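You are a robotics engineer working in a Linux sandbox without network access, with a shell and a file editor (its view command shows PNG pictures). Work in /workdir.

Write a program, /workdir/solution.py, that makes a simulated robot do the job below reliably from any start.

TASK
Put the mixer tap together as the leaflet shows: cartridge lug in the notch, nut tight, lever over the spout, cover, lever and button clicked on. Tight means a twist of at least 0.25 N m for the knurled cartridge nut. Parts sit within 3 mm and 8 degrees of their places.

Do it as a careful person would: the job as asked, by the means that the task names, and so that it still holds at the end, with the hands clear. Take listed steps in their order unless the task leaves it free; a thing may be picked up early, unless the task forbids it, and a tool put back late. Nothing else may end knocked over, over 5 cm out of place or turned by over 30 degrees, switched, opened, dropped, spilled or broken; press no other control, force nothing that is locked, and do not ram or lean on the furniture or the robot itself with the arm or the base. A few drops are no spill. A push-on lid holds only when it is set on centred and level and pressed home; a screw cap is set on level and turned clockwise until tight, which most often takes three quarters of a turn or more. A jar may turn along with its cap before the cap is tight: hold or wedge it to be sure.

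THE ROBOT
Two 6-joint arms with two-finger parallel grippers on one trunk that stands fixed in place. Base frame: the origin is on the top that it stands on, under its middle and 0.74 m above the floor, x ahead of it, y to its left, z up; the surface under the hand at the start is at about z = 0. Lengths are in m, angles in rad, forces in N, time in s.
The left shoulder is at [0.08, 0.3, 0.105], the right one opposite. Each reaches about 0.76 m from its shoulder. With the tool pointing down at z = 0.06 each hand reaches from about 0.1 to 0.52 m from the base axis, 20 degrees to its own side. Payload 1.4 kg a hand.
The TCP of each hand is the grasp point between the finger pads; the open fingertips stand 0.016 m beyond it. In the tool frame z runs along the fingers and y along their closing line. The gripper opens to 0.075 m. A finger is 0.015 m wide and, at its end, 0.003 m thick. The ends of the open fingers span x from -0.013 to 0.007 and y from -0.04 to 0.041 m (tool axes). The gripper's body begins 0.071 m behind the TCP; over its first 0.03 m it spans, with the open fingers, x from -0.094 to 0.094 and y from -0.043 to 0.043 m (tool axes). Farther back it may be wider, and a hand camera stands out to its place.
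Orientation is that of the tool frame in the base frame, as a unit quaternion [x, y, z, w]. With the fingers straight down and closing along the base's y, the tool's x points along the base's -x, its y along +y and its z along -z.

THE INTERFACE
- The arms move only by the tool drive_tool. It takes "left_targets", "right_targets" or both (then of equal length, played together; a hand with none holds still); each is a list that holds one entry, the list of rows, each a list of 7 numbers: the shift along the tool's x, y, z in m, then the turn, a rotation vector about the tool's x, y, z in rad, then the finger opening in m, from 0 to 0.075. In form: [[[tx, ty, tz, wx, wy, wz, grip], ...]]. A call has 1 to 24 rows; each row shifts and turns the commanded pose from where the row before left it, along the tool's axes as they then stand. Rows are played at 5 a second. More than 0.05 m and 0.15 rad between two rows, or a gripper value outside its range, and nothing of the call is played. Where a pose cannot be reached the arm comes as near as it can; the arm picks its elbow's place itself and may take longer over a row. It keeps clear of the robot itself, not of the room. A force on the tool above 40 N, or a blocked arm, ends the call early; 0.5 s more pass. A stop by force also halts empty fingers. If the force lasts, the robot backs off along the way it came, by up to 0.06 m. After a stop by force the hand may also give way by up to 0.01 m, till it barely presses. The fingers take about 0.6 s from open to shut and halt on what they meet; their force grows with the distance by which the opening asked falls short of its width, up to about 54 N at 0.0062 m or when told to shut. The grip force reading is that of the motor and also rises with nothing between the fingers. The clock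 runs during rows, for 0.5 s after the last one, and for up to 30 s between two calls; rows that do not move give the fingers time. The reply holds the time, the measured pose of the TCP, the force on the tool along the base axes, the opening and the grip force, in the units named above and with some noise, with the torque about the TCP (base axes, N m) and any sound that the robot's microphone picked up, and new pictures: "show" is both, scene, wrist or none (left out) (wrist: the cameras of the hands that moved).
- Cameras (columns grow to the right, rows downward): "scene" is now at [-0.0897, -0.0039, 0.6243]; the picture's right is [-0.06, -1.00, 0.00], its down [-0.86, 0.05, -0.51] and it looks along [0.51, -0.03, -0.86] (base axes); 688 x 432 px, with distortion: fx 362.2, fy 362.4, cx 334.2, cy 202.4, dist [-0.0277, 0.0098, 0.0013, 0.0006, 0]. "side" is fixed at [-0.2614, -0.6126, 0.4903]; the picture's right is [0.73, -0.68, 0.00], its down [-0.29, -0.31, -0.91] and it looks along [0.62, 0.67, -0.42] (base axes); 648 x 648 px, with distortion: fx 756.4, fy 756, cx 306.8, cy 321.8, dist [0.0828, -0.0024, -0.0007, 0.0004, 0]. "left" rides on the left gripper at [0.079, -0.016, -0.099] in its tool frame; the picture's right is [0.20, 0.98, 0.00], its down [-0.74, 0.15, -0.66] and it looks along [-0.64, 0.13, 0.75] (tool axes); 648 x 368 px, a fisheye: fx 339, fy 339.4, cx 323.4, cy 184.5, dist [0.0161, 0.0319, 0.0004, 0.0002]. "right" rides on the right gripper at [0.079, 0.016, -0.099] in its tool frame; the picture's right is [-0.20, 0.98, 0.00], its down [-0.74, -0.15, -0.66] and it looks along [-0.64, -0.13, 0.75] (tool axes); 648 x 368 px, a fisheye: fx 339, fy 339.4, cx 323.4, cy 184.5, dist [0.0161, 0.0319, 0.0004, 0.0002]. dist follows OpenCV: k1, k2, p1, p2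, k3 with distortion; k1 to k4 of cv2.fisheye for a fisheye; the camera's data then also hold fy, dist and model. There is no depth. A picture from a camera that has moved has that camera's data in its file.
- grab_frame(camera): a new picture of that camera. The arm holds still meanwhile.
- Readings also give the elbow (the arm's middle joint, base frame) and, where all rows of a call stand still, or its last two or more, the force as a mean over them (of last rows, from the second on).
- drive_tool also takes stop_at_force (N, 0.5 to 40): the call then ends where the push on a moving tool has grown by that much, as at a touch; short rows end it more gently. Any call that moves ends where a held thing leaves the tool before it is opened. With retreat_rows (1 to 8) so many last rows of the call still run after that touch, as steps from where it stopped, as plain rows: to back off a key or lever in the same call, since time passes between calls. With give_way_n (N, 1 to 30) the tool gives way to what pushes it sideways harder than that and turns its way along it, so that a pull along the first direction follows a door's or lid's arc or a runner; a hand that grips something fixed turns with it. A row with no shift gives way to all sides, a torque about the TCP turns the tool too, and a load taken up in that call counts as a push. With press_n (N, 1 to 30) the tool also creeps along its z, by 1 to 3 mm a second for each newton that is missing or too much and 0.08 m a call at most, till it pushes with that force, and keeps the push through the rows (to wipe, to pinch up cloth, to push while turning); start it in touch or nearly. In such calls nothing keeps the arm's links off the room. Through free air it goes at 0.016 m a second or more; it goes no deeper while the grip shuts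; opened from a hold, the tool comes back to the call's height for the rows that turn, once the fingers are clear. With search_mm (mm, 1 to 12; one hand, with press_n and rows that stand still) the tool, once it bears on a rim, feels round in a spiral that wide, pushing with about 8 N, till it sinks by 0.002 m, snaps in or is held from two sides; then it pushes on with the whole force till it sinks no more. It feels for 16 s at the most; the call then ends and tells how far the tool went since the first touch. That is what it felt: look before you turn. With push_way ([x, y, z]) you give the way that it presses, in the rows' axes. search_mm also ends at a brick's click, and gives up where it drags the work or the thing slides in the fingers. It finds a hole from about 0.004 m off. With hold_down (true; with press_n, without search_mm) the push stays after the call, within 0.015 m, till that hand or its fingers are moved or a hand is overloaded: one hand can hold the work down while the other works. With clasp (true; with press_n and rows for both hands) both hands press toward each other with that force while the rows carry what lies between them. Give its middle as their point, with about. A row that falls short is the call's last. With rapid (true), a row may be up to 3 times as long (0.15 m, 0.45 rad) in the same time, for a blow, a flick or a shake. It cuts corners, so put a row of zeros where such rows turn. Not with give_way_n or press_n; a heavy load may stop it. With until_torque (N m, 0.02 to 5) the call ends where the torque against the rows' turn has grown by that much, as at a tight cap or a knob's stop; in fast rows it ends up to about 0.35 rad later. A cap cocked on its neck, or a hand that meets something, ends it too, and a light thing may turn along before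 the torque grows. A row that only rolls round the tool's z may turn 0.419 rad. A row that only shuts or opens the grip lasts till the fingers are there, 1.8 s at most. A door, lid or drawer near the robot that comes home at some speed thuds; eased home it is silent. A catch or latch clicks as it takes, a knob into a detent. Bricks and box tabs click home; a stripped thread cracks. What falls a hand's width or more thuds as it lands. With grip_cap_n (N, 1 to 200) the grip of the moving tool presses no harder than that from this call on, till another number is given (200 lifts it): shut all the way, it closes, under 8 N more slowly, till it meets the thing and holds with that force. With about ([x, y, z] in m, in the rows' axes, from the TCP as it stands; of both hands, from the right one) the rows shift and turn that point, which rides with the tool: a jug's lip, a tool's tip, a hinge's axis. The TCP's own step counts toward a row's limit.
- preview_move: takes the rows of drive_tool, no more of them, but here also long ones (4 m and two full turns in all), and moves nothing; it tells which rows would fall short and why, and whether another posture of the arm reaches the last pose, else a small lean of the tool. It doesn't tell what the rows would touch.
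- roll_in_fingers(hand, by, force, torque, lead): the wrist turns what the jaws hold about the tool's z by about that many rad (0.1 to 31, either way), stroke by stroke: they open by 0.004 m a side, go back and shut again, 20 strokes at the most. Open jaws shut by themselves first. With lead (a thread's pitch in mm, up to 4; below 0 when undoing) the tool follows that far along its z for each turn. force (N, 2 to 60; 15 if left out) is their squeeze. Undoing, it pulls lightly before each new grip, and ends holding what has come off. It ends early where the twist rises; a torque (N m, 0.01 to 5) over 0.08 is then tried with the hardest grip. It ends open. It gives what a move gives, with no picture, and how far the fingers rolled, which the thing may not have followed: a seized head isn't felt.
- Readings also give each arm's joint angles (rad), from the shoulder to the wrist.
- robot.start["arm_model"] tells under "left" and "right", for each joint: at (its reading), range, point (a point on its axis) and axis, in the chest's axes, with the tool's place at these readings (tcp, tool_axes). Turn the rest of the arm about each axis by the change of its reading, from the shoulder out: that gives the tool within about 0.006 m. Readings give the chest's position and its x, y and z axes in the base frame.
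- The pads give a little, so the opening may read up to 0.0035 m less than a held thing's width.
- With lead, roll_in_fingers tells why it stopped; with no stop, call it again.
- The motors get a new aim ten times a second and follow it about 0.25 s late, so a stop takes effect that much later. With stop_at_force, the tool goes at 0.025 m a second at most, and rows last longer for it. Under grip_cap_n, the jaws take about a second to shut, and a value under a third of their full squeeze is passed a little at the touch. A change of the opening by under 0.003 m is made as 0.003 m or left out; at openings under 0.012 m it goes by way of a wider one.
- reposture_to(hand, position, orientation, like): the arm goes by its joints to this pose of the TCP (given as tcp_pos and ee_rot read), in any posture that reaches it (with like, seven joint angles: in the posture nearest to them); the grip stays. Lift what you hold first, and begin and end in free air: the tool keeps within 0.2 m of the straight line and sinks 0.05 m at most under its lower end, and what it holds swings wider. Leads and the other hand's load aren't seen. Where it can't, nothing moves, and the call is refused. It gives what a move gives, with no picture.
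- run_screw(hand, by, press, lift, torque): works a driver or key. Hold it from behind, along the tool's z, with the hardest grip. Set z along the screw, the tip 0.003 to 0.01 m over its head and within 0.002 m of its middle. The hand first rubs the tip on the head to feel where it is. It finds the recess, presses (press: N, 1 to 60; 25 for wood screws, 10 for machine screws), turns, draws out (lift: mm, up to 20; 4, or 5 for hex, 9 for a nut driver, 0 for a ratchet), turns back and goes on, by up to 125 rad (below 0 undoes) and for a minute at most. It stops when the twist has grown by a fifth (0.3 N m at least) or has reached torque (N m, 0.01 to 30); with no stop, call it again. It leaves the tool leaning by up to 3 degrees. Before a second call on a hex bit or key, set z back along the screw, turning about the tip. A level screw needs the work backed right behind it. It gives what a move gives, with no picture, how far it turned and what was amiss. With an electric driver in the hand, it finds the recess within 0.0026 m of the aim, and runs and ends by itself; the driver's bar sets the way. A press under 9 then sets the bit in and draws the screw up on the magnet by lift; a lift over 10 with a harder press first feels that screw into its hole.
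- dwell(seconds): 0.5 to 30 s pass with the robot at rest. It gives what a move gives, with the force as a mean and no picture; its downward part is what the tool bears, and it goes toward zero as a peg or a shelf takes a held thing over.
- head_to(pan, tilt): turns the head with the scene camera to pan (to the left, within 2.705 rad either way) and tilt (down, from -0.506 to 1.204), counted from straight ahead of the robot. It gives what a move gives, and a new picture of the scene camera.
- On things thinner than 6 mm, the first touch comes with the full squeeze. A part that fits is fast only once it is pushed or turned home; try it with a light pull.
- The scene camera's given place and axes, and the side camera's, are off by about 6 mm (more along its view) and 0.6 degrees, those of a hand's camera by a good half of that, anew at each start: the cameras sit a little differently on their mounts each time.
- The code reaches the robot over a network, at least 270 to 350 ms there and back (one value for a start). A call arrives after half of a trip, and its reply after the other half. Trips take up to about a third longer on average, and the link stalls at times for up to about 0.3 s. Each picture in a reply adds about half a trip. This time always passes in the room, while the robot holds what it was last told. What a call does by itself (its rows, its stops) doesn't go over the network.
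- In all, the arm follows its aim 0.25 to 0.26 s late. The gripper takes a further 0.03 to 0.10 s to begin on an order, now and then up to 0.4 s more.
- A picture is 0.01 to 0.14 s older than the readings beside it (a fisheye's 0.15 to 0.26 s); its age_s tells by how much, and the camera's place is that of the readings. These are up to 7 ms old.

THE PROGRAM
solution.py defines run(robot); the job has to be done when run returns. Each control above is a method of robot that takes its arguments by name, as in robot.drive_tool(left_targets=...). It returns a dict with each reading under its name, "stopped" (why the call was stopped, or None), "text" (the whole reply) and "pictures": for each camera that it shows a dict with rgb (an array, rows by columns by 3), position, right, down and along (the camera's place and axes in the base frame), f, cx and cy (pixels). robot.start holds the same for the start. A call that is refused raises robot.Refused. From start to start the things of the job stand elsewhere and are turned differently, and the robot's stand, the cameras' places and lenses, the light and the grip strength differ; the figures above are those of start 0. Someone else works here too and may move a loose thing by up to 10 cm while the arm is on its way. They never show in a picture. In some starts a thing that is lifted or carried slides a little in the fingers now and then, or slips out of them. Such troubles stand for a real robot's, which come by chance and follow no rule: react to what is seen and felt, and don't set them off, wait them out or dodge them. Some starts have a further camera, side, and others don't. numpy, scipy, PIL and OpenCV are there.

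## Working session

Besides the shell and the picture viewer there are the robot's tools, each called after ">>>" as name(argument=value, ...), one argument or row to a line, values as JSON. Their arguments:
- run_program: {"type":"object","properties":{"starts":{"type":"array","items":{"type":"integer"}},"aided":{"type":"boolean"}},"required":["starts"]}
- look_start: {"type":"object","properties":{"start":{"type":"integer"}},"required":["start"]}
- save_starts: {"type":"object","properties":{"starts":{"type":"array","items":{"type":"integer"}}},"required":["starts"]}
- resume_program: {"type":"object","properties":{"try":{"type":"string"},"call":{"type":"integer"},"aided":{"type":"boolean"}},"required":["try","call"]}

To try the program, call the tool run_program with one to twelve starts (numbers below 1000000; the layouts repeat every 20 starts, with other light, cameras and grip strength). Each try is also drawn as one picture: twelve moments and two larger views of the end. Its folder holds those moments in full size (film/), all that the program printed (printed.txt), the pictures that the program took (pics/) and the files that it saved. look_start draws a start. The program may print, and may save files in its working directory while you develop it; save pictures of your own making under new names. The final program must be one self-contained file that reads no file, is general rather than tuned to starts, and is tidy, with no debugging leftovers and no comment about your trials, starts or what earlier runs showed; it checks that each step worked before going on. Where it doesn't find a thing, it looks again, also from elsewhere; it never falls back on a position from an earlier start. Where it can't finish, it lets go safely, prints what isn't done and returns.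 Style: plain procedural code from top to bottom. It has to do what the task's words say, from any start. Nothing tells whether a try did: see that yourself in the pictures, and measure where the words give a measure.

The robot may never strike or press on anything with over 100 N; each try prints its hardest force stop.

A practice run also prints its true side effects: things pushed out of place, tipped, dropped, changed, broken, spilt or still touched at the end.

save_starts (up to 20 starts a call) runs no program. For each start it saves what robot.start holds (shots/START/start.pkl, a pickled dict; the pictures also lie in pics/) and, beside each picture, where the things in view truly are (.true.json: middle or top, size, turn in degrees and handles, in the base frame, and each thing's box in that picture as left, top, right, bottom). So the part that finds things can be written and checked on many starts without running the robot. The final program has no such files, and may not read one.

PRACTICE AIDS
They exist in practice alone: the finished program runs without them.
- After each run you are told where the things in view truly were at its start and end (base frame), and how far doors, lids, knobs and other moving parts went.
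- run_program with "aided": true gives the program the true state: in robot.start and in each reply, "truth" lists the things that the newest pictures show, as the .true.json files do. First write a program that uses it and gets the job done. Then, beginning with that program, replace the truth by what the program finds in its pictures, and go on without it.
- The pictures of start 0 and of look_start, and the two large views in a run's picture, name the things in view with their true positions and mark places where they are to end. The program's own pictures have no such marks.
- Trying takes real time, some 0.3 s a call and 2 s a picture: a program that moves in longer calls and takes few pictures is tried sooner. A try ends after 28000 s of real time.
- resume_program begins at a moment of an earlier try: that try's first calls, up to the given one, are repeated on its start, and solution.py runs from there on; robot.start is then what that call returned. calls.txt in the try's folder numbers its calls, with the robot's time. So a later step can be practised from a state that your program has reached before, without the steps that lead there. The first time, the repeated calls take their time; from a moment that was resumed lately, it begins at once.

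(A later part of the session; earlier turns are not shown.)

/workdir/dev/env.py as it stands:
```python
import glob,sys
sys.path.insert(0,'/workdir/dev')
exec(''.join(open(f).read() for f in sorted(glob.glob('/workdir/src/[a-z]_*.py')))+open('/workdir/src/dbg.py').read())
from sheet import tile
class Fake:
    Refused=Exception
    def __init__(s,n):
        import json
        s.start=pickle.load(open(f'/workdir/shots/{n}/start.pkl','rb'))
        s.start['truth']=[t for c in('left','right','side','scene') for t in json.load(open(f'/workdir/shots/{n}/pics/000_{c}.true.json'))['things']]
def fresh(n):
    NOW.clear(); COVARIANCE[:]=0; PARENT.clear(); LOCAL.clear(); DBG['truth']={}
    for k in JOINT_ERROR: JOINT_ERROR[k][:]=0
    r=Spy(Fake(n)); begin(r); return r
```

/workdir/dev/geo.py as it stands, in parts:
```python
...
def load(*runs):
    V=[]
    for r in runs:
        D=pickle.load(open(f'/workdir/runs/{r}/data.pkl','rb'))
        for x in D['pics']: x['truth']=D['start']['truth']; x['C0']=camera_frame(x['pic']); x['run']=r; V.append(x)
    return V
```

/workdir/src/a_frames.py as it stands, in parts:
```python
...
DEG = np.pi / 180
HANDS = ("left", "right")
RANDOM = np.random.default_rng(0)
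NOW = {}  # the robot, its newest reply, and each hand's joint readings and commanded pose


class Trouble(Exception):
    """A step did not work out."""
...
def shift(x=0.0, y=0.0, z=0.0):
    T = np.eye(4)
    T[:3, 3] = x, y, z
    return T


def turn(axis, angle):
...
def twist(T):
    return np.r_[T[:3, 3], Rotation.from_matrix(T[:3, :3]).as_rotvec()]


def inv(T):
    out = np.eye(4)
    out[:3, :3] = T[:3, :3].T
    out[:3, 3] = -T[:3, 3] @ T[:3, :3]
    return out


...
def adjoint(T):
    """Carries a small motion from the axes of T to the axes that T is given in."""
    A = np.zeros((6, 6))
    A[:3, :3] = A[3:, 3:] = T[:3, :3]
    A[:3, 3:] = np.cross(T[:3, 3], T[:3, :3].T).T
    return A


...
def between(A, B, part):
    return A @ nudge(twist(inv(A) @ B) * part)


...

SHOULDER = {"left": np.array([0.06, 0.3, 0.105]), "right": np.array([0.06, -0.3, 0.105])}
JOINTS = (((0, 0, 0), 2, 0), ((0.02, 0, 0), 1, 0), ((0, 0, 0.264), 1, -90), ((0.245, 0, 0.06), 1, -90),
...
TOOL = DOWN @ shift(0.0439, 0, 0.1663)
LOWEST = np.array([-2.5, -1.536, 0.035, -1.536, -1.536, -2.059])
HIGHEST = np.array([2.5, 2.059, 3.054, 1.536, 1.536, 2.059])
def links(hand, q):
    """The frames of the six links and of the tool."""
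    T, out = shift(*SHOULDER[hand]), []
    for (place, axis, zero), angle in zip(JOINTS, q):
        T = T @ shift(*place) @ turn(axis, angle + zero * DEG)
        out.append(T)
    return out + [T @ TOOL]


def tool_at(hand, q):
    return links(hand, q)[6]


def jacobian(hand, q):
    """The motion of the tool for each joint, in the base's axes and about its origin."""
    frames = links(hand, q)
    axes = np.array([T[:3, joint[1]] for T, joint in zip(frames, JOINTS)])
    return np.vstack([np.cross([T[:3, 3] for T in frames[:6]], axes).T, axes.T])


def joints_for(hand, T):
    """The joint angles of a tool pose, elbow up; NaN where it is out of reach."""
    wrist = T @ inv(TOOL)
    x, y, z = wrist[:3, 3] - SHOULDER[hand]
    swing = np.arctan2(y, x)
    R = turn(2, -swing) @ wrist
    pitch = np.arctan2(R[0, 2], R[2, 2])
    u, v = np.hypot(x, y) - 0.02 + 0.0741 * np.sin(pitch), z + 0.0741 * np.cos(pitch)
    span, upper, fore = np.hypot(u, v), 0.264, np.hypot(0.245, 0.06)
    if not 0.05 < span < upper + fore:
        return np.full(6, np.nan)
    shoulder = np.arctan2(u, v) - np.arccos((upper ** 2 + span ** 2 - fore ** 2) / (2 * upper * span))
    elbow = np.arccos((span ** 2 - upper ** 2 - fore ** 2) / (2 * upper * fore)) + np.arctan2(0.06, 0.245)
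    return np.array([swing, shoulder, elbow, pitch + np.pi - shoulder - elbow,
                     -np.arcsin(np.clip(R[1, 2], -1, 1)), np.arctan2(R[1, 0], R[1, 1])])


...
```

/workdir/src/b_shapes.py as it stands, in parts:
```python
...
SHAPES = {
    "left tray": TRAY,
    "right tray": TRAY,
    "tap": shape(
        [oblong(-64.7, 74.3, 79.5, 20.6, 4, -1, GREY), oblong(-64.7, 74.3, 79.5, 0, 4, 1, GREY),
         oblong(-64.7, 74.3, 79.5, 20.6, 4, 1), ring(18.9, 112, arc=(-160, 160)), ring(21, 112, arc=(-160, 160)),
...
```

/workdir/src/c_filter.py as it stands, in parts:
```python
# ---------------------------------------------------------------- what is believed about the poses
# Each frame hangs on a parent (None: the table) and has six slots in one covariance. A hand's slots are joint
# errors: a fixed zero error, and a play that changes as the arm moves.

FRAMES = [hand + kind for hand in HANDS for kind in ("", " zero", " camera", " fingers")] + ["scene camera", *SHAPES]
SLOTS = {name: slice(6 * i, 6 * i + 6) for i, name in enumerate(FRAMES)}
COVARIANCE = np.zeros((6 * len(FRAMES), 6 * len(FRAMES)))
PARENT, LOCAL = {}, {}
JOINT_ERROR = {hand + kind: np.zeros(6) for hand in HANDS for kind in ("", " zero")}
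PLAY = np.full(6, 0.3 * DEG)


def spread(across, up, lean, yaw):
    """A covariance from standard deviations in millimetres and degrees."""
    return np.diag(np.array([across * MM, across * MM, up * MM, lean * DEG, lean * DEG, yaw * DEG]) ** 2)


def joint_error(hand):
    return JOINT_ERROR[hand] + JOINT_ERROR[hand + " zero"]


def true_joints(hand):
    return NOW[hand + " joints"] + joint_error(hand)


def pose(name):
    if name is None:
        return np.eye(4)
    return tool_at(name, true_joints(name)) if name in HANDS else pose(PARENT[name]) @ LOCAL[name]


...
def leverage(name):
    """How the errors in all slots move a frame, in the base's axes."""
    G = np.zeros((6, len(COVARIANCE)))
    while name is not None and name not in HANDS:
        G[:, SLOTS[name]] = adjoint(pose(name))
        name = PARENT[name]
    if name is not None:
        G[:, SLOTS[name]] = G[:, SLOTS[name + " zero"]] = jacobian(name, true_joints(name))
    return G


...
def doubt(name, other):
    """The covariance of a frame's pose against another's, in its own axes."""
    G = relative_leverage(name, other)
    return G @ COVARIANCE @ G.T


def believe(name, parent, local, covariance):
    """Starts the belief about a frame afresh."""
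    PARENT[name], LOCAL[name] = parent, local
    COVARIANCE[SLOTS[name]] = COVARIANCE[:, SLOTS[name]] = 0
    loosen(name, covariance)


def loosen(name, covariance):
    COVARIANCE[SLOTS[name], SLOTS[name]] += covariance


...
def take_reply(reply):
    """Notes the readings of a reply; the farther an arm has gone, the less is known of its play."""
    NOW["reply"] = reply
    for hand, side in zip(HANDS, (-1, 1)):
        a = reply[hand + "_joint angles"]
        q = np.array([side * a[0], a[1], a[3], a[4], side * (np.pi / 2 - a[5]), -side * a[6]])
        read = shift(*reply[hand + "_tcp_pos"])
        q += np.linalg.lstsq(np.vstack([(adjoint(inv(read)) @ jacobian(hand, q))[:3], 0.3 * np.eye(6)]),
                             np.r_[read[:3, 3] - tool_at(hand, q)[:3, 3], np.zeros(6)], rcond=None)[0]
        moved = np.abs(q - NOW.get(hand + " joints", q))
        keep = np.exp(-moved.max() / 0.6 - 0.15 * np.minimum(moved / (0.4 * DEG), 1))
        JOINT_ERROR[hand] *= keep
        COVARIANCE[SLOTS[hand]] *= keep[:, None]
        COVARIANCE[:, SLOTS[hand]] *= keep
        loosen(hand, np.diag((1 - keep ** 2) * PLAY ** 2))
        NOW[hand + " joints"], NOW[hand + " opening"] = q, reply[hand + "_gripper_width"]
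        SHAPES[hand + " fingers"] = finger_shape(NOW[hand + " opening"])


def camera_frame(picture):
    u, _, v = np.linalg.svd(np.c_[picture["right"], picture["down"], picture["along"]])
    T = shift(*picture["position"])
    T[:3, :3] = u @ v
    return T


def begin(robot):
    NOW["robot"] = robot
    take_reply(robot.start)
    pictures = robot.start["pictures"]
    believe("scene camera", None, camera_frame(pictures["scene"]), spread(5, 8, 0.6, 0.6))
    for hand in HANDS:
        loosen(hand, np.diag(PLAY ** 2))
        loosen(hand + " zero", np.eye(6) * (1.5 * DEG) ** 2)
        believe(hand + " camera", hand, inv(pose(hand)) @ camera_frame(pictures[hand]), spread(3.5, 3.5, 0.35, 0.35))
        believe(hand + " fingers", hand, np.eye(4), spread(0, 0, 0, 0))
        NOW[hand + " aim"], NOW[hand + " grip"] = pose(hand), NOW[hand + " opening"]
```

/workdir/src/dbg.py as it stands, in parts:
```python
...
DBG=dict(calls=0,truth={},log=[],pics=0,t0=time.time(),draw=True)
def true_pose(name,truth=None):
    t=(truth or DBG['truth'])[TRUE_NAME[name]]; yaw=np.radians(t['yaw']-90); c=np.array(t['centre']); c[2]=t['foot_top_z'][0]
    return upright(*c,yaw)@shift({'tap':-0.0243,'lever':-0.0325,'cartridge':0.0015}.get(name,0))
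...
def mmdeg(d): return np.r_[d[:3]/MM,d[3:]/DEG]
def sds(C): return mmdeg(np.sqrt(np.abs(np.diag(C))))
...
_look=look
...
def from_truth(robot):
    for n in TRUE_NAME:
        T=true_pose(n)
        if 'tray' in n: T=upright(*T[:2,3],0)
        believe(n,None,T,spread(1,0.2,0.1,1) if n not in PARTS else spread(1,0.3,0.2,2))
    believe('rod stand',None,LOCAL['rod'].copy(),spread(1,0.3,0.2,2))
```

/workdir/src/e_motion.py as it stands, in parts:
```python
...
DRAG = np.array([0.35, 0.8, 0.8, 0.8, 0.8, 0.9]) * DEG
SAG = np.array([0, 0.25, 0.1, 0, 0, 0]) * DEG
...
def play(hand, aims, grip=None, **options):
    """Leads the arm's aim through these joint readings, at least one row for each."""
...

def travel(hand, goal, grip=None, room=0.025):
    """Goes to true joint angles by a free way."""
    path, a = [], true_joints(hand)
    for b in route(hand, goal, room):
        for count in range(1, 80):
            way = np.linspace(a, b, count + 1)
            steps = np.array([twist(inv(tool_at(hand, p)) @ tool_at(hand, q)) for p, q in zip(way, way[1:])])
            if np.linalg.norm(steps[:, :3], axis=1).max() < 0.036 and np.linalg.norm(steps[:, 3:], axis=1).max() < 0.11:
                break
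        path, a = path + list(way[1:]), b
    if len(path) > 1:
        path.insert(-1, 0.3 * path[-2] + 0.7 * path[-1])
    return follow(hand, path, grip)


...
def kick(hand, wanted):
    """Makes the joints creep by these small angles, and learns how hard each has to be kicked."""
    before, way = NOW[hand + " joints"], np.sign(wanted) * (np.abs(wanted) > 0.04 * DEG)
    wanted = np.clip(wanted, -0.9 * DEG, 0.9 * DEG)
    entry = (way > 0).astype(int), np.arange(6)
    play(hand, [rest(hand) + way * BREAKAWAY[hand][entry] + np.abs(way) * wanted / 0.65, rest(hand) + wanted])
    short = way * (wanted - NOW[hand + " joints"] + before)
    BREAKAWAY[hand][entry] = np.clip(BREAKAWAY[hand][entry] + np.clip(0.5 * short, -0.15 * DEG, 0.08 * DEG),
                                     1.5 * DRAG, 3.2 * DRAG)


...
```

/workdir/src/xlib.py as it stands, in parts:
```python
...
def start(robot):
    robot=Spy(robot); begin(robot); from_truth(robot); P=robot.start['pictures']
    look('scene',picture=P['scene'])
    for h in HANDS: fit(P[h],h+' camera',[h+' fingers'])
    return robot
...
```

```bash
cd /workdir/src; python3 - <<'EOF'
import re
s=open('a_frames.py').read()
s=s.replace('''SHOULDER = {"left": np.array([0.06, 0.3, 0.105]), "right": np.array([0.06, -0.3, 0.105])}''','''SHOULDER = {"left": shift(0.06, 0.3, 0.105), "right": shift(0.06, -0.3, 0.105)}  # as the readings have them''')
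s=s.replace('''    T, out = shift(*SHOULDER[hand]), []''','''    T, out = LOCAL[hand + " shoulder"], []''')
s=s.replace('''    wrist = T @ inv(TOOL)
    x, y, z = wrist[:3, 3] - SHOULDER[hand]
''','''    wrist = inv(LOCAL[hand + " shoulder"]) @ T @ inv(TOOL)
    x, y, z = wrist[:3, 3]
''')
s=s.replace('''NOW = {}  # the robot, its newest reply, and each hand's joint readings and commanded pose
''','''NOW = {}  # the robot, its newest reply, and each hand's readings and aims
PARENT, LOCAL = {}, {}  # what each frame hangs on (None: the table), and its pose there
''')
s=s.replace('''def joints_for(hand, T):''','''def point_jacobian(hand, q):
    """The motion of the TCP for each joint."""
    return (adjoint(shift(*-tool_at(hand, q)[:3, 3])) @ jacobian(hand, q))[:3]


def read_pose(hand, q):
    """The tool pose that the robot reports at these joint readings."""
    return SHOULDER[hand] @ inv(LOCAL[hand + " shoulder"]) @ tool_at(hand, q)


def joints_for(hand, T):''')
open('a_frames.py','w').write(s)

s=open('c_filter.py').read()
s=s.replace('''# Each frame hangs on a parent (None: the table) and has six slots in one covariance. A hand's slots are joint
# errors: a fixed zero error, and a play that changes as the arm moves.

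FRAMES = [hand + kind for hand in HANDS for kind in ("", " zero", " camera", " fingers")] + ["scene camera", *SHAPES]''','''# Each frame has six slots in one covariance. A hand's slots are joint errors: a fixed zero error, and a play
# that changes as the arm moves. The joints also yield to the arm's weight, and the first one has backlash.

FRAMES = [hand + kind for hand in HANDS for kind in ("", " zero", " shoulder", " camera", " fingers")]
FRAMES += ["scene camera", *SHAPES]''')
s=s.replace('PARENT, LOCAL = {}, {}\n','')
s=s.replace('''PLAY = np.full(6, 0.3 * DEG)
''','''ZERO_ERROR = np.array([0.5, 0.5, 0.7, 3.5, 1.4, 2.2]) * DEG
PLAY = np.array([0.09, 0.12, 0.07, 0.12, 0.08, 0.08]) * DEG
YIELD = np.array([0, 1.0, 0, 2.8, 3.2, 0]) * DEG  # for each metre that the TCP stands out from the joint
BACKLASH = 0.13 * DEG
''')
s=s.replace('''def joint_error(hand):
    return JOINT_ERROR[hand] + JOINT_ERROR[hand + " zero"]


def true_joints(hand):
    return NOW[hand + " joints"] + joint_error(hand)
''','''def joint_error(hand):
    return JOINT_ERROR[hand] + JOINT_ERROR[hand + " zero"]


def yielding(hand, q):
    return -YIELD * point_jacobian(hand, q)[2]


def true_joints(hand):
    return NOW[hand + " joints"] + NOW[hand + " yield"] + NOW[hand + " slack"] * np.eye(6)[0] + joint_error(hand)
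''')
s=s.replace('''jacobian(name, true_joints(name))
    return G''','''jacobian(name, true_joints(name))
        G[:, SLOTS[name + " shoulder"]] = adjoint(LOCAL[name + " shoulder"])
    return G''')
a=s.index('        read = shift(*reply'); b=s.index('        JOINT_ERROR[hand] *= keep')
s=s[:a]+'''        q += np.linalg.lstsq(np.vstack([point_jacobian(hand, q), 0.3 * np.eye(6)]),
                             np.r_[reply[hand + "_tcp_pos"] - read_pose(hand, q)[:3, 3], np.zeros(6)], rcond=None)[0]
        moved = q - NOW.get(hand + " joints", q)
        NOW[hand + " slack"] = np.clip(NOW.get(hand + " slack", 0) - moved[0], -BACKLASH, BACKLASH)
        NOW[hand + " yield"] = yielding(hand, q + joint_error(hand))
        keep = np.exp(-np.abs(moved).max() / 0.6 - 0.2 * np.minimum(np.abs(moved) / (0.4 * DEG), 1))
'''+s[b:]
a=s.index('def begin(robot)')
s=s[:a]+'''def begin(robot):
    """Sets up the beliefs about the robot. At the start the errors in the joints turn the tool but hardly shift it."""
    NOW["robot"] = robot
    pictures = robot.start["pictures"]
    believe("scene camera", None, camera_frame(pictures["scene"]), spread(5, 8, 0.6, 0.6))
    for hand in HANDS:
        believe(hand + " shoulder", None, SHOULDER[hand] @ shift(z=-0.0055) @ turn(1, -1.16 * DEG), spread(1.2, 1.2, 0.2, 0.2))
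    take_reply(robot.start)
    for hand in HANDS:
        q, effect = NOW[hand + " joints"], np.zeros((len(COVARIANCE), 6))
        effect[SLOTS[hand + " zero"]] = np.diag(ZERO_ERROR)
        effect[SLOTS[hand + " shoulder"]][:3] = -point_jacobian(hand, q) * ZERO_ERROR
        COVARIANCE[:] += effect @ effect.T
        loosen(hand, np.diag(PLAY ** 2))
        believe(hand + " camera", hand, inv(read_pose(hand, q)) @ camera_frame(pictures[hand]), spread(2.5, 6, 0.3, 0.3))
        believe(hand + " fingers", hand, np.eye(4), spread(0, 0, 0, 0))
        NOW[hand + " aim"], NOW[hand + " grip"] = q - SAG, NOW[hand + " opening"]
'''
open('c_filter.py','w').write(s)
EOF
cat > ../dev/t.py <<'EOF'
exec(open("/workdir/dev/env.py").read())
for n in (0,5,8,12):
    r=Fake(n).start
    print(r['left_tcp_pos'],r['right_tcp_pos'],r['left_ee_rot'],r['right_ee_rot'])
print(Fake(0).start.keys()); print(Fake(0).start['text'][:3000])
EOF
cd ../dev; python3 t.py; grep -n "aim" ../src/*.py | grep -v "^../src/x[0-9]" | cut -c1-200
```

```text
[0.3983, 0.2932, 0.113] [0.3993, -0.2937, 0.1214] [-0.004, 1.0, -0.008, -0.004] [0.003, 1.0, 0.007, -0.008]
[0.3972, 0.294, 0.1131] [0.3988, -0.2945, 0.1215] [-0.003, 1.0, -0.006, -0.005] [0.004, 1.0, 0.005, -0.009]
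[0.3984, 0.2928, 0.1186] [0.3964, -0.2944, 0.1257] [-0.003, 1.0, -0.009, -0.004] [-0.002, 1.0, 0.006, -0.015]
[0.3975, 0.2932, 0.1134] [0.3986, -0.2935, 0.1218] [-0.003, 1.0, -0.007, -0.006] [0.005, 1.0, 0.008, -0.009]
dict_keys(['stopped', 'text', 'time_s', 'left_tcp_pos', 'left_ee_rot', 'left_wrist_force', 'left_ft_torque', 'left_gripper_width', 'left_grasp_force', 'left_joint angles', 'left_elbow', 'right_tcp_pos', 'right_ee_rot', 'right_wrist_force', 'right_ft_torque', 'right_gripper_width', 'right_grasp_force', 'right_joint angles', 'right_elbow', 'chest position', 'chest axes', 'head pan, tilt', 'pictures', 'arm_model', 'truth'])
time_s: 0.0
left_tcp_pos: [0.3983, 0.2932, 0.113]
left_ee_rot: [-0.004, 1.0, -0.008, -0.004]
left_wrist_force: [0.3, 0.2, 0.3]
left_ft_torque: [-0.01, 0.0, -0.01]
left_gripper_width: 0.075
left_grasp_force: 0.1
left_joint angles: [0.009, 0.44, 0.0, 1.337, 1.374, 1.555, 0.019]
left_elbow: [0.1921, 0.2989, 0.3439]
right_tcp_pos: [0.3993, -0.2937, 0.1214]
right_ee_rot: [0.003, 1.0, 0.007, -0.008]
right_wrist_force: [-0.3, 0.3, 0.0]
right_ft_torque: [0.01, -0.03, -0.02]
right_gripper_width: 0.075
right_grasp_force: 0.1
right_joint angles: [0.009, 0.452, 0.0, 1.285, 1.419, 1.555, 0.016]
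right_elbow: [0.1951, -0.2992, 0.3419]
chest position: [-0.0001, 0.0001, 0.1049]
chest axes: [[1.0, 0.0, 0.0], [0.0, 1.0, 0.0], [0.0, 0.0, 1.0]]
head pan, tilt: [-0.056, 1.037]
../src/a_frames.py:15:NOW = {}  # the robot, its newest reply, and each hand's readings and aims
../src/c_filter.py:139:        NOW[hand + " aim"], NOW[hand + " grip"] = q - SAG, NOW[hand + " opening"]
../src/dbg.py:19:            DBG['log'].append(dict(n=n,call=DBG['calls'],k=k,r={a:b for a,b in r.items() if a!='pictures'},aim={h:NOW.get(h+' aim') for h in HANDS}))
../src/e_motion.py:99:# The joints stick: they trail their aim by DRAG, and a short kick of the aim beyond BREAKAWAY makes them creep.
../src/e_motion.py:106:def play(hand, aims, grip=None, **options):
../src/e_motion.py:107:    """Leads the arm's aim through these joint readings, at least one row for each."""
../src/e_motion.py:110:    for q in aims:
../src/e_motion.py:112:        while goal is not NOW[hand + " aim"]:
../src/e_motion.py:113:            d = twist(inv(NOW[hand + " aim"]) @ goal)
../src/e_motion.py:116:            NOW[hand + " aim"] = goal if size == 1 else NOW[hand + " aim"] @ nudge(d / size)
../src/e_motion.py:121:            restate_aim(hand)
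../src/e_motion.py:126:def restate_aim(hand):
../src/e_motion.py:127:    """After a stop the arm's aim is not known, so it is set anew to where the arm is."""
../src/e_motion.py:128:    NOW[hand + " aim"] = T = tool_at(hand, np.clip(NOW[hand + " joints"] - SAG, LOWEST + 0.02, HIGHEST - 0.02))
../src/e_motion.py:137:    """The aim at which the joints stay where they are."""
../src/e_motion.py:142:    return play(hand, [joints_for(hand, NOW[hand + " aim"])] * 2, opening, **options)
../src/e_motion.py:146:    """Moves through true joint angles, with the aim so far ahead as the joints drag."""
../src/e_motion.py:151:    aims = path[1:] - joint_error(hand) - SAG
../src/e_motion.py:152:    return play(hand, [*(aims + lead), aims[-1] + lead[-1], aims[-1]], grip, **options)
../src/xlib.py:50:    """aims so that the held part follows goals (true poses) while pushing down with force(s)"""
../src/xlib.py:51:    path=np.array([true_joints(hand)]+[joints_for(hand,g@inv(LOCAL[name])) for g in goals]); aims=[]
../src/xlib.py:54:        F=np.array([0,0,-f]); aims.append(q-joint_error(hand)-SAG+l+jacobian(hand,q).T@np.r_[F,np.cross(g[:3,3],F)]/STIFF)
../src/xlib.py:55:    return play(hand,aims+[aims[-1]-lead[-1]]*hold)
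../src/xlib.py:68:        NOW[h+' aim']=l['aim'][h]; NOW.pop(h+' joints')
```

```bash
cd /workdir/src; python3 - <<'EOF'
s=open('c_filter.py').read()
s=s.replace('''NOW[hand + " grip"] = q - SAG, NOW[hand + " opening"]''','''NOW[hand + " grip"] = q, NOW[hand + " opening"]''')
open('c_filter.py','w').write(s)
s=open('e_motion.py').read()
a=s.index('def play('); b=s.index('def travel(')
s=s[:a]+'''def play(hand, aims, grip=None, **options):
    """Leads the arm's aim through these joint readings, at least one row for each."""
    NOW[hand + " grip"] = grip = float(np.clip(NOW[hand + " grip"] if grip is None else grip, 0, 0.075))
    rows = []
    for q in np.clip(aims, LOWEST, HIGHEST):
        here, goal = tool_at(hand, NOW[hand + " aim"]), tool_at(hand, q)
        d = twist(inv(here) @ goal)
        count = int(max(np.linalg.norm(d[:3]) / 0.048, np.linalg.norm(d[3:]) / 0.145)) + 1
        way = [between(here, goal, i / count) for i in range(count + 1)]
        rows += [[*twist(inv(a) @ b).tolist(), grip] for a, b in zip(way, way[1:])]
        NOW[hand + " aim"] = q
    for first in range(0, len(rows), 24):
        reply = NOW["robot"].drive_tool(**{hand + "_targets": [rows[first:first + 24]]}, **options)
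        take_reply(reply)
        if reply["stopped"] or "out of reach" in reply["text"]:
            restate_aim(hand)
            raise Trouble(f"the {hand} arm was stopped ({reply['stopped'] or 'out of reach'})")
    return reply


def restate_aim(hand):
    """After a stop the arm's aim is not known, so it is set anew to where the arm is."""
    NOW[hand + " aim"] = np.clip(rest(hand), LOWEST + 0.02, HIGHEST - 0.02)
    T = read_pose(hand, NOW[hand + " aim"])
    try:
        take_reply(NOW["robot"].reposture_to(hand=hand, position=T[:3, 3].tolist(), like=NOW["reply"][hand + "_joint angles"],
                                             orientation=Rotation.from_matrix(T[:3, :3]).as_quat().tolist()))
    except NOW["robot"].Refused:
        pass


def rest(hand):
    """The aim at which the joints stay where they are."""
    return NOW[hand + " joints"] - SAG


def set_grip(hand, opening, **options):
    return play(hand, [NOW[hand + " aim"]] * 2, opening, **options)


def aim_for(hand, q):
    """The aim that brings a joint without friction to these true angles."""
    return q - yielding(hand, q) - joint_error(hand) - SAG


def follow(hand, path, grip=None, **options):
    """Moves through true joint angles, with the aim so far ahead as the joints drag."""
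    if np.isnan(path).any():
        raise Trouble(f"the {hand} arm cannot reach there")
    way = np.clip(np.diff([true_joints(hand), *path], axis=0) / (0.15 * DEG), -1, 1)
    aims = np.array([aim_for(hand, q) for q in path]) + way * BACKLASH * np.eye(6)[0]
    return play(hand, [*(aims + way * DRAG), aims[-1] + way[-1] * DRAG, aims[-1]], grip, **options)


'''+s[b:]
s=s.replace('''    wanted = np.clip(wanted, -0.9 * DEG, 0.9 * DEG)
''','''    wanted[0] += abs(way[0]) * NOW[hand + " slack"] + way[0] * BACKLASH
    wanted = np.clip(wanted, -0.9 * DEG, 0.9 * DEG)
''')
open('e_motion.py','w').write(s)
s=open('xlib.py').read()
s=s.replace("aims.append(q-joint_error(hand)-SAG+l+","aims.append(aim_for(hand,q)+l+")
open('xlib.py','w').write(s)
EOF
cat > ../dev/refilter.py <<'EOF'
exec(open("/workdir/dev/env.py").read())
import sys
for s in map(int,sys.argv[1:]):
    L=pickle.load(open(f'/workdir/runs/016_start{s}/log.pkl','rb')); d=pickle.load(open(f'/workdir/runs/016_start{s}/dbg/000.pkl','rb'))
    NOW.clear(); COVARIANCE[:]=0; PARENT.clear(); LOCAL.clear()
    for k in JOINT_ERROR: JOINT_ERROR[k][:]=0
    st=d['state']; old=[pickle.load(open(f'/workdir/runs/016_start{s}/dbg/{k:03d}.pkl','rb')) for k in (1,23)]
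    class R: start=dict(st['reply'],pictures={'scene':d['picture']})
    q={h:st['NOW'][h+' joints'] for h in HANDS}
    for h in HANDS:
        LOCAL[h+' shoulder']=SHOULDER[h]; C=tool_at(h,q[h])@st['LOCAL'][h+' camera']; R.start['pictures'][h]=dict(position=C[:3,3],right=C[:3,0],down=C[:3,1],along=C[:3,2])
    begin(R); DBG['truth']=st['truth']; from_truth(None); _look('scene',picture=d['picture']); k=0
    for l in L:
        if l['n']!='grab_frame': take_reply(l['r']); continue
        k+=1; d=pickle.load(open(f'/workdir/runs/016_start{s}/dbg/{k:03d}.pkl','rb')); h=d['camera']
        if s==27 and k==4: DBG['truth']=d['state']['truth']; believe('tap',None,true_pose('tap'),spread(1,0.2,0.1,1))
        a=pose(h); out=_look(h,h+' fingers',picture=d['picture']); print(s,k,mmdeg(twist(inv(a)@pose(h))).round(1),' '.join(f'{v:.2f}' for v in out.values()))
    for h in HANDS: print(h,JOINT_ERROR[h+' zero']/DEG,sds(doubt(h,'tap')))
EOF
cd ../dev; python3 refilter.py 8 27 | cut -c1-120
```

```text
8 1 [ 2.6 -2.3 -2.2 -0.5  1.7  0.5] 0.82 0.82 0.06 0.79 0.58
8 2 [-3.  -1.3 -4.1 -0.7 -0.3 -0.4] 0.80 0.75 0.02 0.82 0.68
8 3 [-0.3 -0.3 -0.7  0.3 -0.   0.1] 0.66 0.84 0.08 0.77 0.67
8 4 [-1.2 -1.4 -0.4 -0.1 -0.1  0. ] 0.70 0.84 0.07 0.82 0.82
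8 5 [ 0.3  0.8 -0.2 -0.  -0.2 -0. ] 0.71 0.79 0.75 0.78 0.05 0.83 0.74 0.76 0.77 0.82
8 6 [ 1.1  0.6 -0.  -0.1  0.3  0.3] 0.74 0.82 0.85 0.01 0.76 0.79 0.70 0.76 0.79 0.77
8 7 [ 0.6  0.2 -0.3 -0.1  0.1  0.2] 0.71 0.74 0.79 0.10 0.82 0.78
8 8 [ 0.3  1.3 -1.1 -0.5 -0.   0.1] 0.69 0.82 0.85 0.76 0.81 0.56 0.77 0.70
8 9 [ 0.5 -0.7 -0.1  0.2  0.2 -0.1] 0.61 0.83 0.78 0.03 0.83 0.80
8 10 [ 0.  -0.2  0.4  0.3 -0.   0.1] 0.70 0.79 0.83 0.81 0.06 0.75 0.78 0.46 0.73 0.77
8 11 [ 0.8 -0.5 -0.4  0.   0.1 -0.2] 0.69 0.83 0.82 0.81 0.02 0.83 0.71 0.61 0.76 0.80
8 12 [ 0.6 -0.  -0.6 -0.1  0.1  0. ] 0.72 0.85 0.76 0.79 0.58 0.77 0.80
8 13 [ 0.  -0.4 -0.2  0.1 -0.1  0. ] 0.65 0.80 0.02 0.81 0.79 0.83
8 14 [ 1.   0.1 -0.1 -0.   0.2 -0. ] 0.69 0.82 0.77 0.78 0.60 0.77 0.83
8 15 [-0.1  0.4 -0.  -0.1 -0.   0.1] 0.63 0.83 0.81 0.08 0.82 0.75
8 16 [ 0.4 -0.1  0.3 -0.1  0.1  0.1] 0.71 0.84 0.83 0.12 0.82 0.77 0.75 0.83
8 17 [ 0.7  0.1 -0.3 -0.1  0.1 -0. ] 0.66 0.83 0.71 0.03 0.83 0.74 0.73 0.79 0.82
8 18 [ 0.6 -1.2 -0.2  0.2  0.1  0.2] 0.69 0.83 0.79 0.77 0.73 0.78 0.77 0.79
8 19 [ 0.5  0.2 -0.2 -0.   0.1 -0.1] 0.66 0.83 0.79 0.81 0.02 0.82 0.64 0.79
8 20 [ 0.2  0.1  0.3 -0.1  0.   0.1] 0.71 0.83 0.82 0.80 0.14 0.80 0.78 0.83
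8 21 [ 1.   0.6 -0.6 -0.1  0.1 -0.3] 0.65 0.82 0.70 0.03 0.83 0.74 0.75 0.79 0.82
8 22 [ 0.8  0.  -0.7 -0.   0.1 -0.1] 0.75 0.84 0.76 0.74 0.73 0.81
8 23 [-10.3   3.1  -5.4   3.6   0.2   4.4] 0.70 0.74 0.77 0.78 0.70 0.60
8 24 [-0.9  0.8  0.2  0.2 -0.3 -0. ] 0.72 0.73 0.77 0.73 0.74 0.74 0.74
8 25 [ 0.4  0.3 -0.8  0.   0.3 -0.1] 0.82 0.77 0.73 0.55 0.70
8 26 [ 1.9 -0.9  1.1  0.2 -0.   0. ] 0.67 0.79 0.84 0.80 0.71 0.78 0.82
8 27 [ 0.5 -0.3 -0.3  0.2  0.  -0.3] 0.64 0.81 0.80 0.80 0.62 0.73 0.74 0.74 0.75 0.81
8 28 [ 0.7  0.8  1.1 -0.   0.3 -0.2] 0.66 0.80 0.03 0.83 0.71
8 29 [-0.   0.2  0.   0.   0.   0. ] 0.54 0.77 0.78 0.68 0.71 0.78 0.81
8 30 [ 1.4  0.1 -0.5  0.1  0.2 -0.1] 0.67 0.79 0.82 0.81 0.18 0.82 0.76 0.75 0.73
8 31 [ 0.3 -1.2  0.1  0.4 -0.  -0.2] 0.67 0.82 0.78 0.62 0.75 0.77 0.76 0.72 0.80
8 32 [-0.9  1.1 -0.4 -0.3 -0.2  0.1] 0.63 0.83 0.82 0.80
8 33 [ 0.6  0.2  0.3  0.   0.1 -0.1] 0.82 0.78 0.75 0.74 0.80
8 34 [ 0.9 -0.3  0.1  0.1  0.1 -0. ] 0.71 0.79 0.76 0.10 0.79 0.79 0.61 0.81
8 35 [ 0.5  0.1 -0.  -0.   0.1 -0. ] 0.82 0.78 0.78 0.71 0.76
8 36 [ 0.5 -0.3 -0.   0.1  0.1  0.1] 0.68 0.79 0.78 0.14 0.80 0.70 0.78
8 37 [ 0.3 -0.2  0.3  0.1  0.  -0.1] 0.84 0.71 0.63 0.80 0.69 0.80
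8 38 [ 0.3 -0.2  0.1  0.   0.1  0.1] 0.69 0.78 0.77 0.14 0.81 0.71 0.81
8 39 [ 0.4 -0.2  0.3 -0.   0.1  0. ] 0.63 0.69 0.80 0.75 0.73 0.69 0.73 0.81
8 40 [ 0.7  0.1  0.1  0.1  0.1 -0.1] 0.69 0.82 0.79 0.12 0.78 0.77 0.82
8 41 [ 0.2  0.  -0.1 -0.  -0.  -0.1] 0.84 0.74 0.62 0.77 0.65 0.80
8 42 [ 0.5 -1.2 -0.9  0.2 -0.   0.1] 0.74 0.79 0.82 0.12 0.81 0.83
8 43 [ 0.3 -0.1  0.1  0.   0.  -0. ] 0.84 0.73 0.80 0.63 0.80
8 44 [-0.  -0.4  0.3  0.1  0.  -0. ] 0.72 0.78 0.82 0.09 0.82 0.83
left [ 0.16  0.52 -0.33  0.8  -0.89 -1.08] [1.07 0.7  1.03 0.12 0.2  0.15]
right [ 0.4   0.66  0.12 -4.52 -0.6  -3.36] [0.19 0.22 0.32 0.07 0.06 0.12]
27 1 [-4.8  0.8 -2.7 -2.2  3.  -3.7] 0.54 0.77 0.72 0.56 0.72
27 2 [-0.7  0.2 -0.9  0.4 -0.1  0.5] 0.73 0.82 0.76 0.71 0.81 0.65
27 3 [-0.3 -0.2 -0.7 -0.1  0.   0.2] 0.36 0.84 0.77 0.73 0.65 0.75
27 4 [-0.6  2.2 -2.6 -0.1  0.3  0. ] 0.70 0.84 0.82 0.82 0.71
27 5 [-0.1  0.1 -0.4 -0.   0.   0.1] 0.84 0.76 0.75 0.78 0.80
27 6 [ 0.6 -1.1 -0.8  0.1  0.1 -0.1] 0.71 0.68
27 7 [ 0.6 -0.1 -0.6 -0.1  0.1 -0.2] 0.68 0.79 0.80 0.71 0.80 0.52
27 8 [-0.2 -0.3 -0.4  0.  -0.  -0.1] 0.72 0.79 0.83 0.79 0.68 0.79 0.79 0.78 0.58
27 9 [ 0.2 -0.7 -0.1  0.1  0.   0.1] 0.72 0.81 0.73 0.71 0.78 0.82 0.65 0.69 0.71 0.64
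27 10 [ 0.2  0.7  0.  -0.1  0.   0.1] 0.73 0.34 0.80 0.76 0.78 0.68 0.79 0.69
27 11 [ 0.7  0.1  0.3 -0.1  0.1  0. ] 0.59 0.73 0.64 0.66 0.79 0.71 0.73 0.54 0.74
27 12 [ 0.5  0.9 -0.  -0.1  0.1 -0. ] 0.85 0.76 0.60 0.72 0.77 0.68
27 13 [ 0.9 -0.6  0.1  0.1  0.2 -0.2] 0.71 0.81 0.81 0.81 0.74 0.82 0.75 0.70 0.71 0.61 0.82
27 14 [ 0.7  0.7  0.1 -0.1  0.1  0. ] 0.85 0.77 0.73 0.76 0.68
27 15 [ 0.3 -0.2  0.1  0.   0.1  0. ] 0.68 0.78 0.75 0.67 0.82 0.73 0.71 0.68 0.54 0.75
27 16 [-0.3  0.1 -0.3  0.  -0.  -0. ] 0.84 0.76 0.80 0.66
27 17 [ 1.1 -0.2  0.2 -0.   0.1  0.1] 0.84 0.77 0.83 0.84
27 18 [ 0.   0.4  0.  -0.   0.  -0. ] 0.84 0.77 0.80 0.63
27 19 [ 0.7 -0.4 -0.2  0.1  0.1 -0.1] 0.69 0.73 0.82 0.80 0.67 0.80 0.70 0.68 0.62 0.84
27 20 [-0.7 -0.2 -0.7  0.  -0.1 -0. ] 0.80 0.75 0.67
27 21 [ 0.7 -0.2  0.1  0.1  0.1 -0.1] 0.70 0.81 0.78 0.82 0.70 0.80 0.74 0.78 0.77 0.82
27 22 [ 0.   0.1  0.1 -0.   0.   0. ] 0.84 0.74 0.75 0.66
27 23 [-8.2 -7.5 -7.7 -4.1 -3.6 -5. ] 0.82 0.72 0.76 0.81 0.66 0.83
27 24 [-0.9 -0.4  1.1  0.4 -0.1  0.3] 0.78 0.82 0.82 0.75 0.68 0.64 0.78
27 25 [ 0.5  0.3  1.1 -0.   0.1  0.1] 0.69 0.78 0.73 0.80 0.66 0.65
27 26 [ 1.2  2.5 -0.1 -0.5  0.   0.1] 0.72 0.85 0.80 0.77 0.78 0.66
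27 27 [ 1.2  1.7  0.6 -0.   0.1 -0.1] 0.62 0.80 0.58 0.79 0.77 0.76 0.71 0.76 0.64 0.65
27 28 [ 0.1 -0.3  0.5  0.   0.2 -0.1] 0.75 0.77
27 29 [-0.2  0.4 -0.1 -0.1 -0.1  0.2] 0.68 0.74 0.70 0.72 0.83 0.76 0.76
27 30 [-0.4 -0.1 -0.4  0.  -0.1 -0.1] 0.69 0.79 0.69 0.69
27 31 [0.  0.2 0.2 0.  0.1 0.1] 0.71 0.73 0.71 0.80 0.74
27 32 [ 0.7  0.5 -0.3 -0.1  0.1  0.2] 0.76 0.84 0.77 0.82 0.79 0.80 0.77 0.74 0.80 0.77
27 33 [ 0.4  0.4  0.2 -0.   0.  -0.1] 0.83 0.71 0.73 0.74 0.82
27 34 [ 0.7  0.7 -0.2 -0.1  0.   0. ] 0.72 0.86 0.77 0.76 0.77 0.74
27 35 [-0.3 -0.1  0.5  0.1 -0.   0.1] 0.84 0.73 0.75 0.79 0.78
27 36 [ 0.4  0.2 -0.2 -0.   0.   0.1] 0.73 0.85 0.83 0.74 0.84 0.76
27 37 [-0.2 -0.2  0.1  0.1 -0.  -0.1] 0.54 0.60 0.76 0.80 0.68 0.72
27 38 [ 0.2  0.   0.  -0.   0.   0.1] 0.74 0.83 0.78 0.78 0.78 0.74 0.75
27 39 [ 0.5  0.5 -0.1 -0.1  0.  -0.1] 0.83 0.78 0.65 0.77 0.79 0.76
27 40 [-0.5 -0.8 -0.5  0.2 -0.1  0. ] 0.79 0.84 0.80 0.83 0.66
27 41 [ 0.6  0.6  0.5 -0.   0.1 -0.1] 0.83 0.80 0.75 0.74
27 42 [ 0.6  0.2 -0.   0.   0.  -0. ] 0.76 0.86 0.74 0.76 0.75 0.74
27 43 [ 0.6 -0.3  0.   0.   0.1  0.1] 0.68 0.80 0.60 0.78 0.64 0.72 0.61
27 44 [ 0.1 -0.1 -0.6  0.1 -0.  -0. ] 0.74 0.85 0.83 0.80 0.79 0.79
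left [ 0.23  0.66 -0.28  3.99 -0.42  1.92] [0.92 0.79 1.12 0.13 0.21 0.16]
right [ 0.15  0.04  0.14 -6.42 -1.52  2.92] [0.28 0.22 0.36 0.07 0.06 0.12]
```

```bash
cd /workdir/src; tail -n 40 x1.py x2.py x3.py x4.py x5.py x6.py x7.py; ls /workdir/pics | head -50
```

```text
==> x1.py <==
def grip_frame(height, yaw, pitch):
    return shift(0,0,height+0.005*(np.sin(pitch)+np.cos(pitch)))@turn(2,yaw)@turn(1,-pitch)@DOWN@shift(-0.002,0,-0.010)
def run(robot):
    robot=Spy(robot); begin(robot); from_truth(robot); P=robot.start['pictures']
    look('scene','left tray','right tray','tap',*PARTS,picture=P['scene'])
    for h in HANDS: look(h,h+' fingers',picture=P[h])
    h='left'; out=[]
    spot=LOCAL['left tray'][:3,3]+[0.095,0.045,0]
    for pitch in (25,):
        T=shift(*spot)@grip_frame(0.005,-0.2,pitch*DEG)
        travel(h,joints_for(h,shift(0,0,0.09)@T)); look(h,'left fingers','left tray','nut','cartridge')
        glide(h,shift(0,0,0.03)@T); look(h,'left tray','nut','cartridge'); set_grip(h,0)
        for z in (0.012,0.006,0.003,0.0,-0.003):
            glide(h,shift(0,0,z)@T); a=twist(inv(shift(0,0,z)@T)@pose(h)); ok=settle(h,shift(0,0,z)@T,rounds=6 if z>0.001 else 2)
            print(z,'glide err',mmdeg(a),ok,mmdeg(twist(inv(shift(0,0,z)@T)@pose(h))),DBG['calls'],NOW['reply']['left_wrist_force'])
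        K=np.array([80,80,80,25,25,25.]); tip=shift(0.005,0,0.015)
        q0=NOW[h+' joints'].copy()
        for F in [(0,0,-5),(0,0,-10),(0,0,-15),(0,0,-20),(0,0,-25),(0,5,-25),(0,-5,-25),(5,0,-25),(-5,0,-25),(0,8,-25),(0,-8,-25),(0,0,-28),(0,0,-15),(0,0,-5)]:
            q=NOW[h+' joints']; p=(tool_at(h,q)@tip)[:3,3]; F=np.array(F,float); J=jacobian(h,q)
            aim=q0-SAG+J.T@np.r_[F,np.cross(p,F)]/K
            try: r=play(h,[aim]*3)
            except Trouble as e: print(e); break
            q=NOW[h+' joints']; f=np.array(r[h+'_wrist_force']); t=np.array(r[h+'_ft_torque']); tcp=tool_at(h,q)[:3,3]
            tau=-jacobian(h,q).T@np.r_[f,t+np.cross(tcp,f)]
            print(F,'f',f,'t',t,'tau',tau,'lag',(aim-q)/DEG,'tip',((pose(h)@tip)[:3,3]-spot)/MM)
            out.append((tau,aim-q))
        play(h,[q0]); glide(h,shift(0,0,0.04)@T)
    a=np.array(out)
    for j in range(6): print(j,np.polyfit(a[:,1,j],a[:,0,j],1),np.corrcoef(a[:,1,j],a[:,0,j])[0,1])
    checkpoint('end')

==> x2.py <==
def run(robot):
    start(robot)
    for name in ('seal','cartridge'):
        hand,lean,yaw,there=choose_grip(name)[1]; other=HANDS[hand=='left']
        fetch(name,hand,lean,yaw,25); checkpoint(name+'_held')
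        bring(name,hand,there,lean); checkpoint(name+'_over'); tru(name)
        lower(name,hand,0.114,0.1085 if name=='seal' else 0.094); look(other,'tap',name); tru(name); checkpoint(name+'_in')
        release(name,hand); believe(name,'tap',seat(name),spread(1,4,1,3)); look(hand,'tap',name); look(other,'tap',name); look('scene','tap'); tru(name); show('end',name); checkpoint(name+'_done')

==> x3.py <==
def run(robot):
    resume(robot,'/workdir/runs/009_start2/cp_cartridge_in.pkl'); name,hand='cartridge','left'
    def see(tag): show(tag,name); photograph('scene'); tru(name)
    for f in (4,10):
        bear(hand,name,[goal_for(name,0.1015)]*2,f); see(f'push {f}')
    for a in (4,-4,8,-8,0):
        y=heading(relative(name,'tap')); z=relative(name,'tap')[2,3]
        bear(hand,name,[goal_for(name,z)@turn(2,t) for t in np.linspace(y,a*DEG,4)],5); see(f'twist {a}')
    for f in (15,25):
        z=relative(name,'tap')[2,3]; bear(hand,name,[goal_for(name,z)]*2,f); see(f'push {f}')
    bear(hand,name,[pose(name)],0); see('rest')
    release(name,hand); look(hand,name); tru(name); checkpoint('done')

==> x4.py <==
def run(robot):
    robot=resume(robot,'/workdir/runs/010_start2/cp_done.pkl')
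    for k in ('right','right zero'): COVARIANCE[SLOTS[k]]=0; COVARIANCE[:,SLOTS[k]]=0; JOINT_ERROR[k][:]=0
    loosen('right',np.diag(PLAY**2)); loosen('right zero',np.eye(6)*(2*DEG)**2); loosen('right camera',spread(1,1,0.2,0.2))
    believe('cartridge','tap',seat('cartridge'),spread(0.5,0.3,0.7,2))
    glide('left',shift(z=0.02)@pose('left')); travel('left',PARKED['left']); travel('right',PARKED['right']); survey('right'); travel('right',PARKED['right']); checkpoint('cal')
    name='nut'; hand,lean,yaw,there=choose_grip(name)[1]; other=HANDS[hand=='left']; print(hand,lean/DEG,yaw/DEG,there/DEG)
    fetch(name,hand,lean,yaw,20); checkpoint('nut_held')
    bring(name,hand,there,lean); tru(name)
    glide(hand,goal_for(name,0.126)@inv(LOCAL[name]),0.005); settle(hand,goal_for(name,0.124),LOCAL[name]); look(hand,name); look(other,name); show('low',name); tru(name); checkpoint('nut_over')
    lower(name,hand,0.124,0.104); look(other,name); tru(name); checkpoint('nut_on')

==> x5.py <==
def run(robot):
    robot=resume(robot,'/workdir/runs/012_start2/cp_s5.pkl'); name,hand,lean='nut','left',25*DEG
    around=surroundings(hand,skip=('nut','cartridge')); yaws=np.arange(-150,151,5)*DEG; axis=pose('tap')[:3,3]
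    tool=lambda yaw,z:shift(*axis)@shift(z=z)@grip_frame(0.008,yaw,lean)
    ok=[y for y in yaws if ease(hand,tool(y,0.104),(0,),0.065,around)>0.1]; print(min(ok)/DEG,max(ok)/DEG); hi,lo=max(ok),min(ok)
    z=0.105; LOCAL['nut']=inv(grip_frame(0.008,0,lean)); tight=0
    for stroke in range(10):
        n=int((hi-lo)/(7.5*DEG))
        follow(hand,[joints_for(hand,tool(y,z)) for y in np.linspace(lo,hi,n)])
        if stroke%3==0: believe('nut','tap',seat('nut',z),spread(0.5,2,0.5,1)); look(hand,'nut'); show('seen','nut'); PARENT['nut']=hand; LOCAL['nut']=inv(grip_frame(0.008,0,lean))
        settle(hand,tool(hi,z),within=1.5*MM,rounds=1); set_grip(hand,0,grip_cap_n=16)
        for a,b in ((hi,(hi+lo)/2),((hi+lo)/2,lo)):
            r=bear(hand,name,[tool(y,z)@LOCAL[name] for y in np.linspace(a,b,n//2+1)[1:]],1.5,hold=0); yaw=b
            got=heading(pose(hand)@inv(grip_frame(0,0,lean)))
            print(f'  s{stroke} c{DBG["calls"]} yaw {yaw/DEG:.0f} lag {(got-yaw)/DEG:.1f} torque {axis_torque(hand):.2f} F {r[hand+"_wrist_force"]} rel {relative(name,"tap")[:3,3]/MM} w {NOW[hand+" opening"]} {r[hand+"_grasp_force"]}')
        tight+=axis_torque(hand)>0.3
        play(hand,[rest(hand)],0.064); photograph('scene'); tru(name); z-=0.0015*(hi-lo)/2/np.pi
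        if tight>=2: break
    believe('nut','tap',seat('nut',z),spread(0.5,2,0.5,1)); glide(hand,shift(z=0.07)@pose(hand),0.015); look(hand,'nut'); show('seen','nut'); checkpoint('tight')

==> x6.py <==
def run(robot):
    robot=resume_at(robot,'013_start2','tight',306); hand='left'
    play(hand,[rest(hand)]*2,0.064); T=pose(hand); glide(hand,shift(z=0.005)@T); set_grip(hand,0,grip_cap_n=200); T=pose(hand); axis=shift(*pose('tap')[:3,3])
    for a in (2,4,6,8,10,13,16,20,25,30):
        r=play(hand,[joints_for(hand,axis@turn(2,-a*DEG)@inv(axis)@T)-joint_error(hand)-SAG]*2); photograph('scene')
        print(a,f'turned {heading(pose(hand)@inv(T))/DEG:.1f} torque {axis_torque(hand):.2f}',r['left_wrist_force'],r['left_grasp_force'],DBG['truth']['knurled cartridge nut']['yaw'],DBG['truth']['tap body']['yaw'],DBG['truth']['tap body']['centre'])

==> x7.py <==
def push_test(name,hand,z,forces):
    for f in forces:
        r=bear(hand,name,[goal_for(name,z)]*3,f); show(f'push {f}',name); photograph('scene'); tru(name)
    bear(hand,name,[goal_for(name,relative(name,'tap')[2,3]+0.25*MM*f)]*2,2); show('eased',name)
def run(robot):
    robot=resume_at(robot,'013_start2','tight',306); hand='left'
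    play(hand,[rest(hand)]*2,0.064); glide(hand,shift(z=0.07)@pose(hand),0.015); believe('nut','tap',seat('nut',0.1035),spread(0.3,0.3,0.3,1)); travel('left',PARKED['left'])
    name='cover'; hand,lean,yaw,there=choose_grip(name)[1]; other=HANDS[hand=='left']; print(hand,lean/DEG,yaw/DEG,there/DEG)
    fetch(name,hand,lean,yaw,200); checkpoint('cover_held')
    bring(name,hand,there,lean); tru(name)
    glide(hand,goal_for(name,0.132)@inv(LOCAL[name]),0.005); settle(hand,goal_for(name,0.130),LOCAL[name],rounds=4); look(hand,name); look(other,name); show('low',name); tru(name); checkpoint('cover_over')
    for z in (0.122,0.114,0.106,0.100,0.096):
        glide(hand,goal_for(name,z)@inv(LOCAL[name]),0.003); show(f'z {z}',name)
    look(other,name); tru(name); checkpoint('cover_on')
    push_test(name,hand,relative(name,'tap')[2,3],(8,14,20,26,32)); look(other,name); checkpoint('cover_pushed')
    release(name,hand,0.06); look(hand,name); show('end',name); tru(name); checkpoint('cover_done')
m.png
m2.png
m3.png
```

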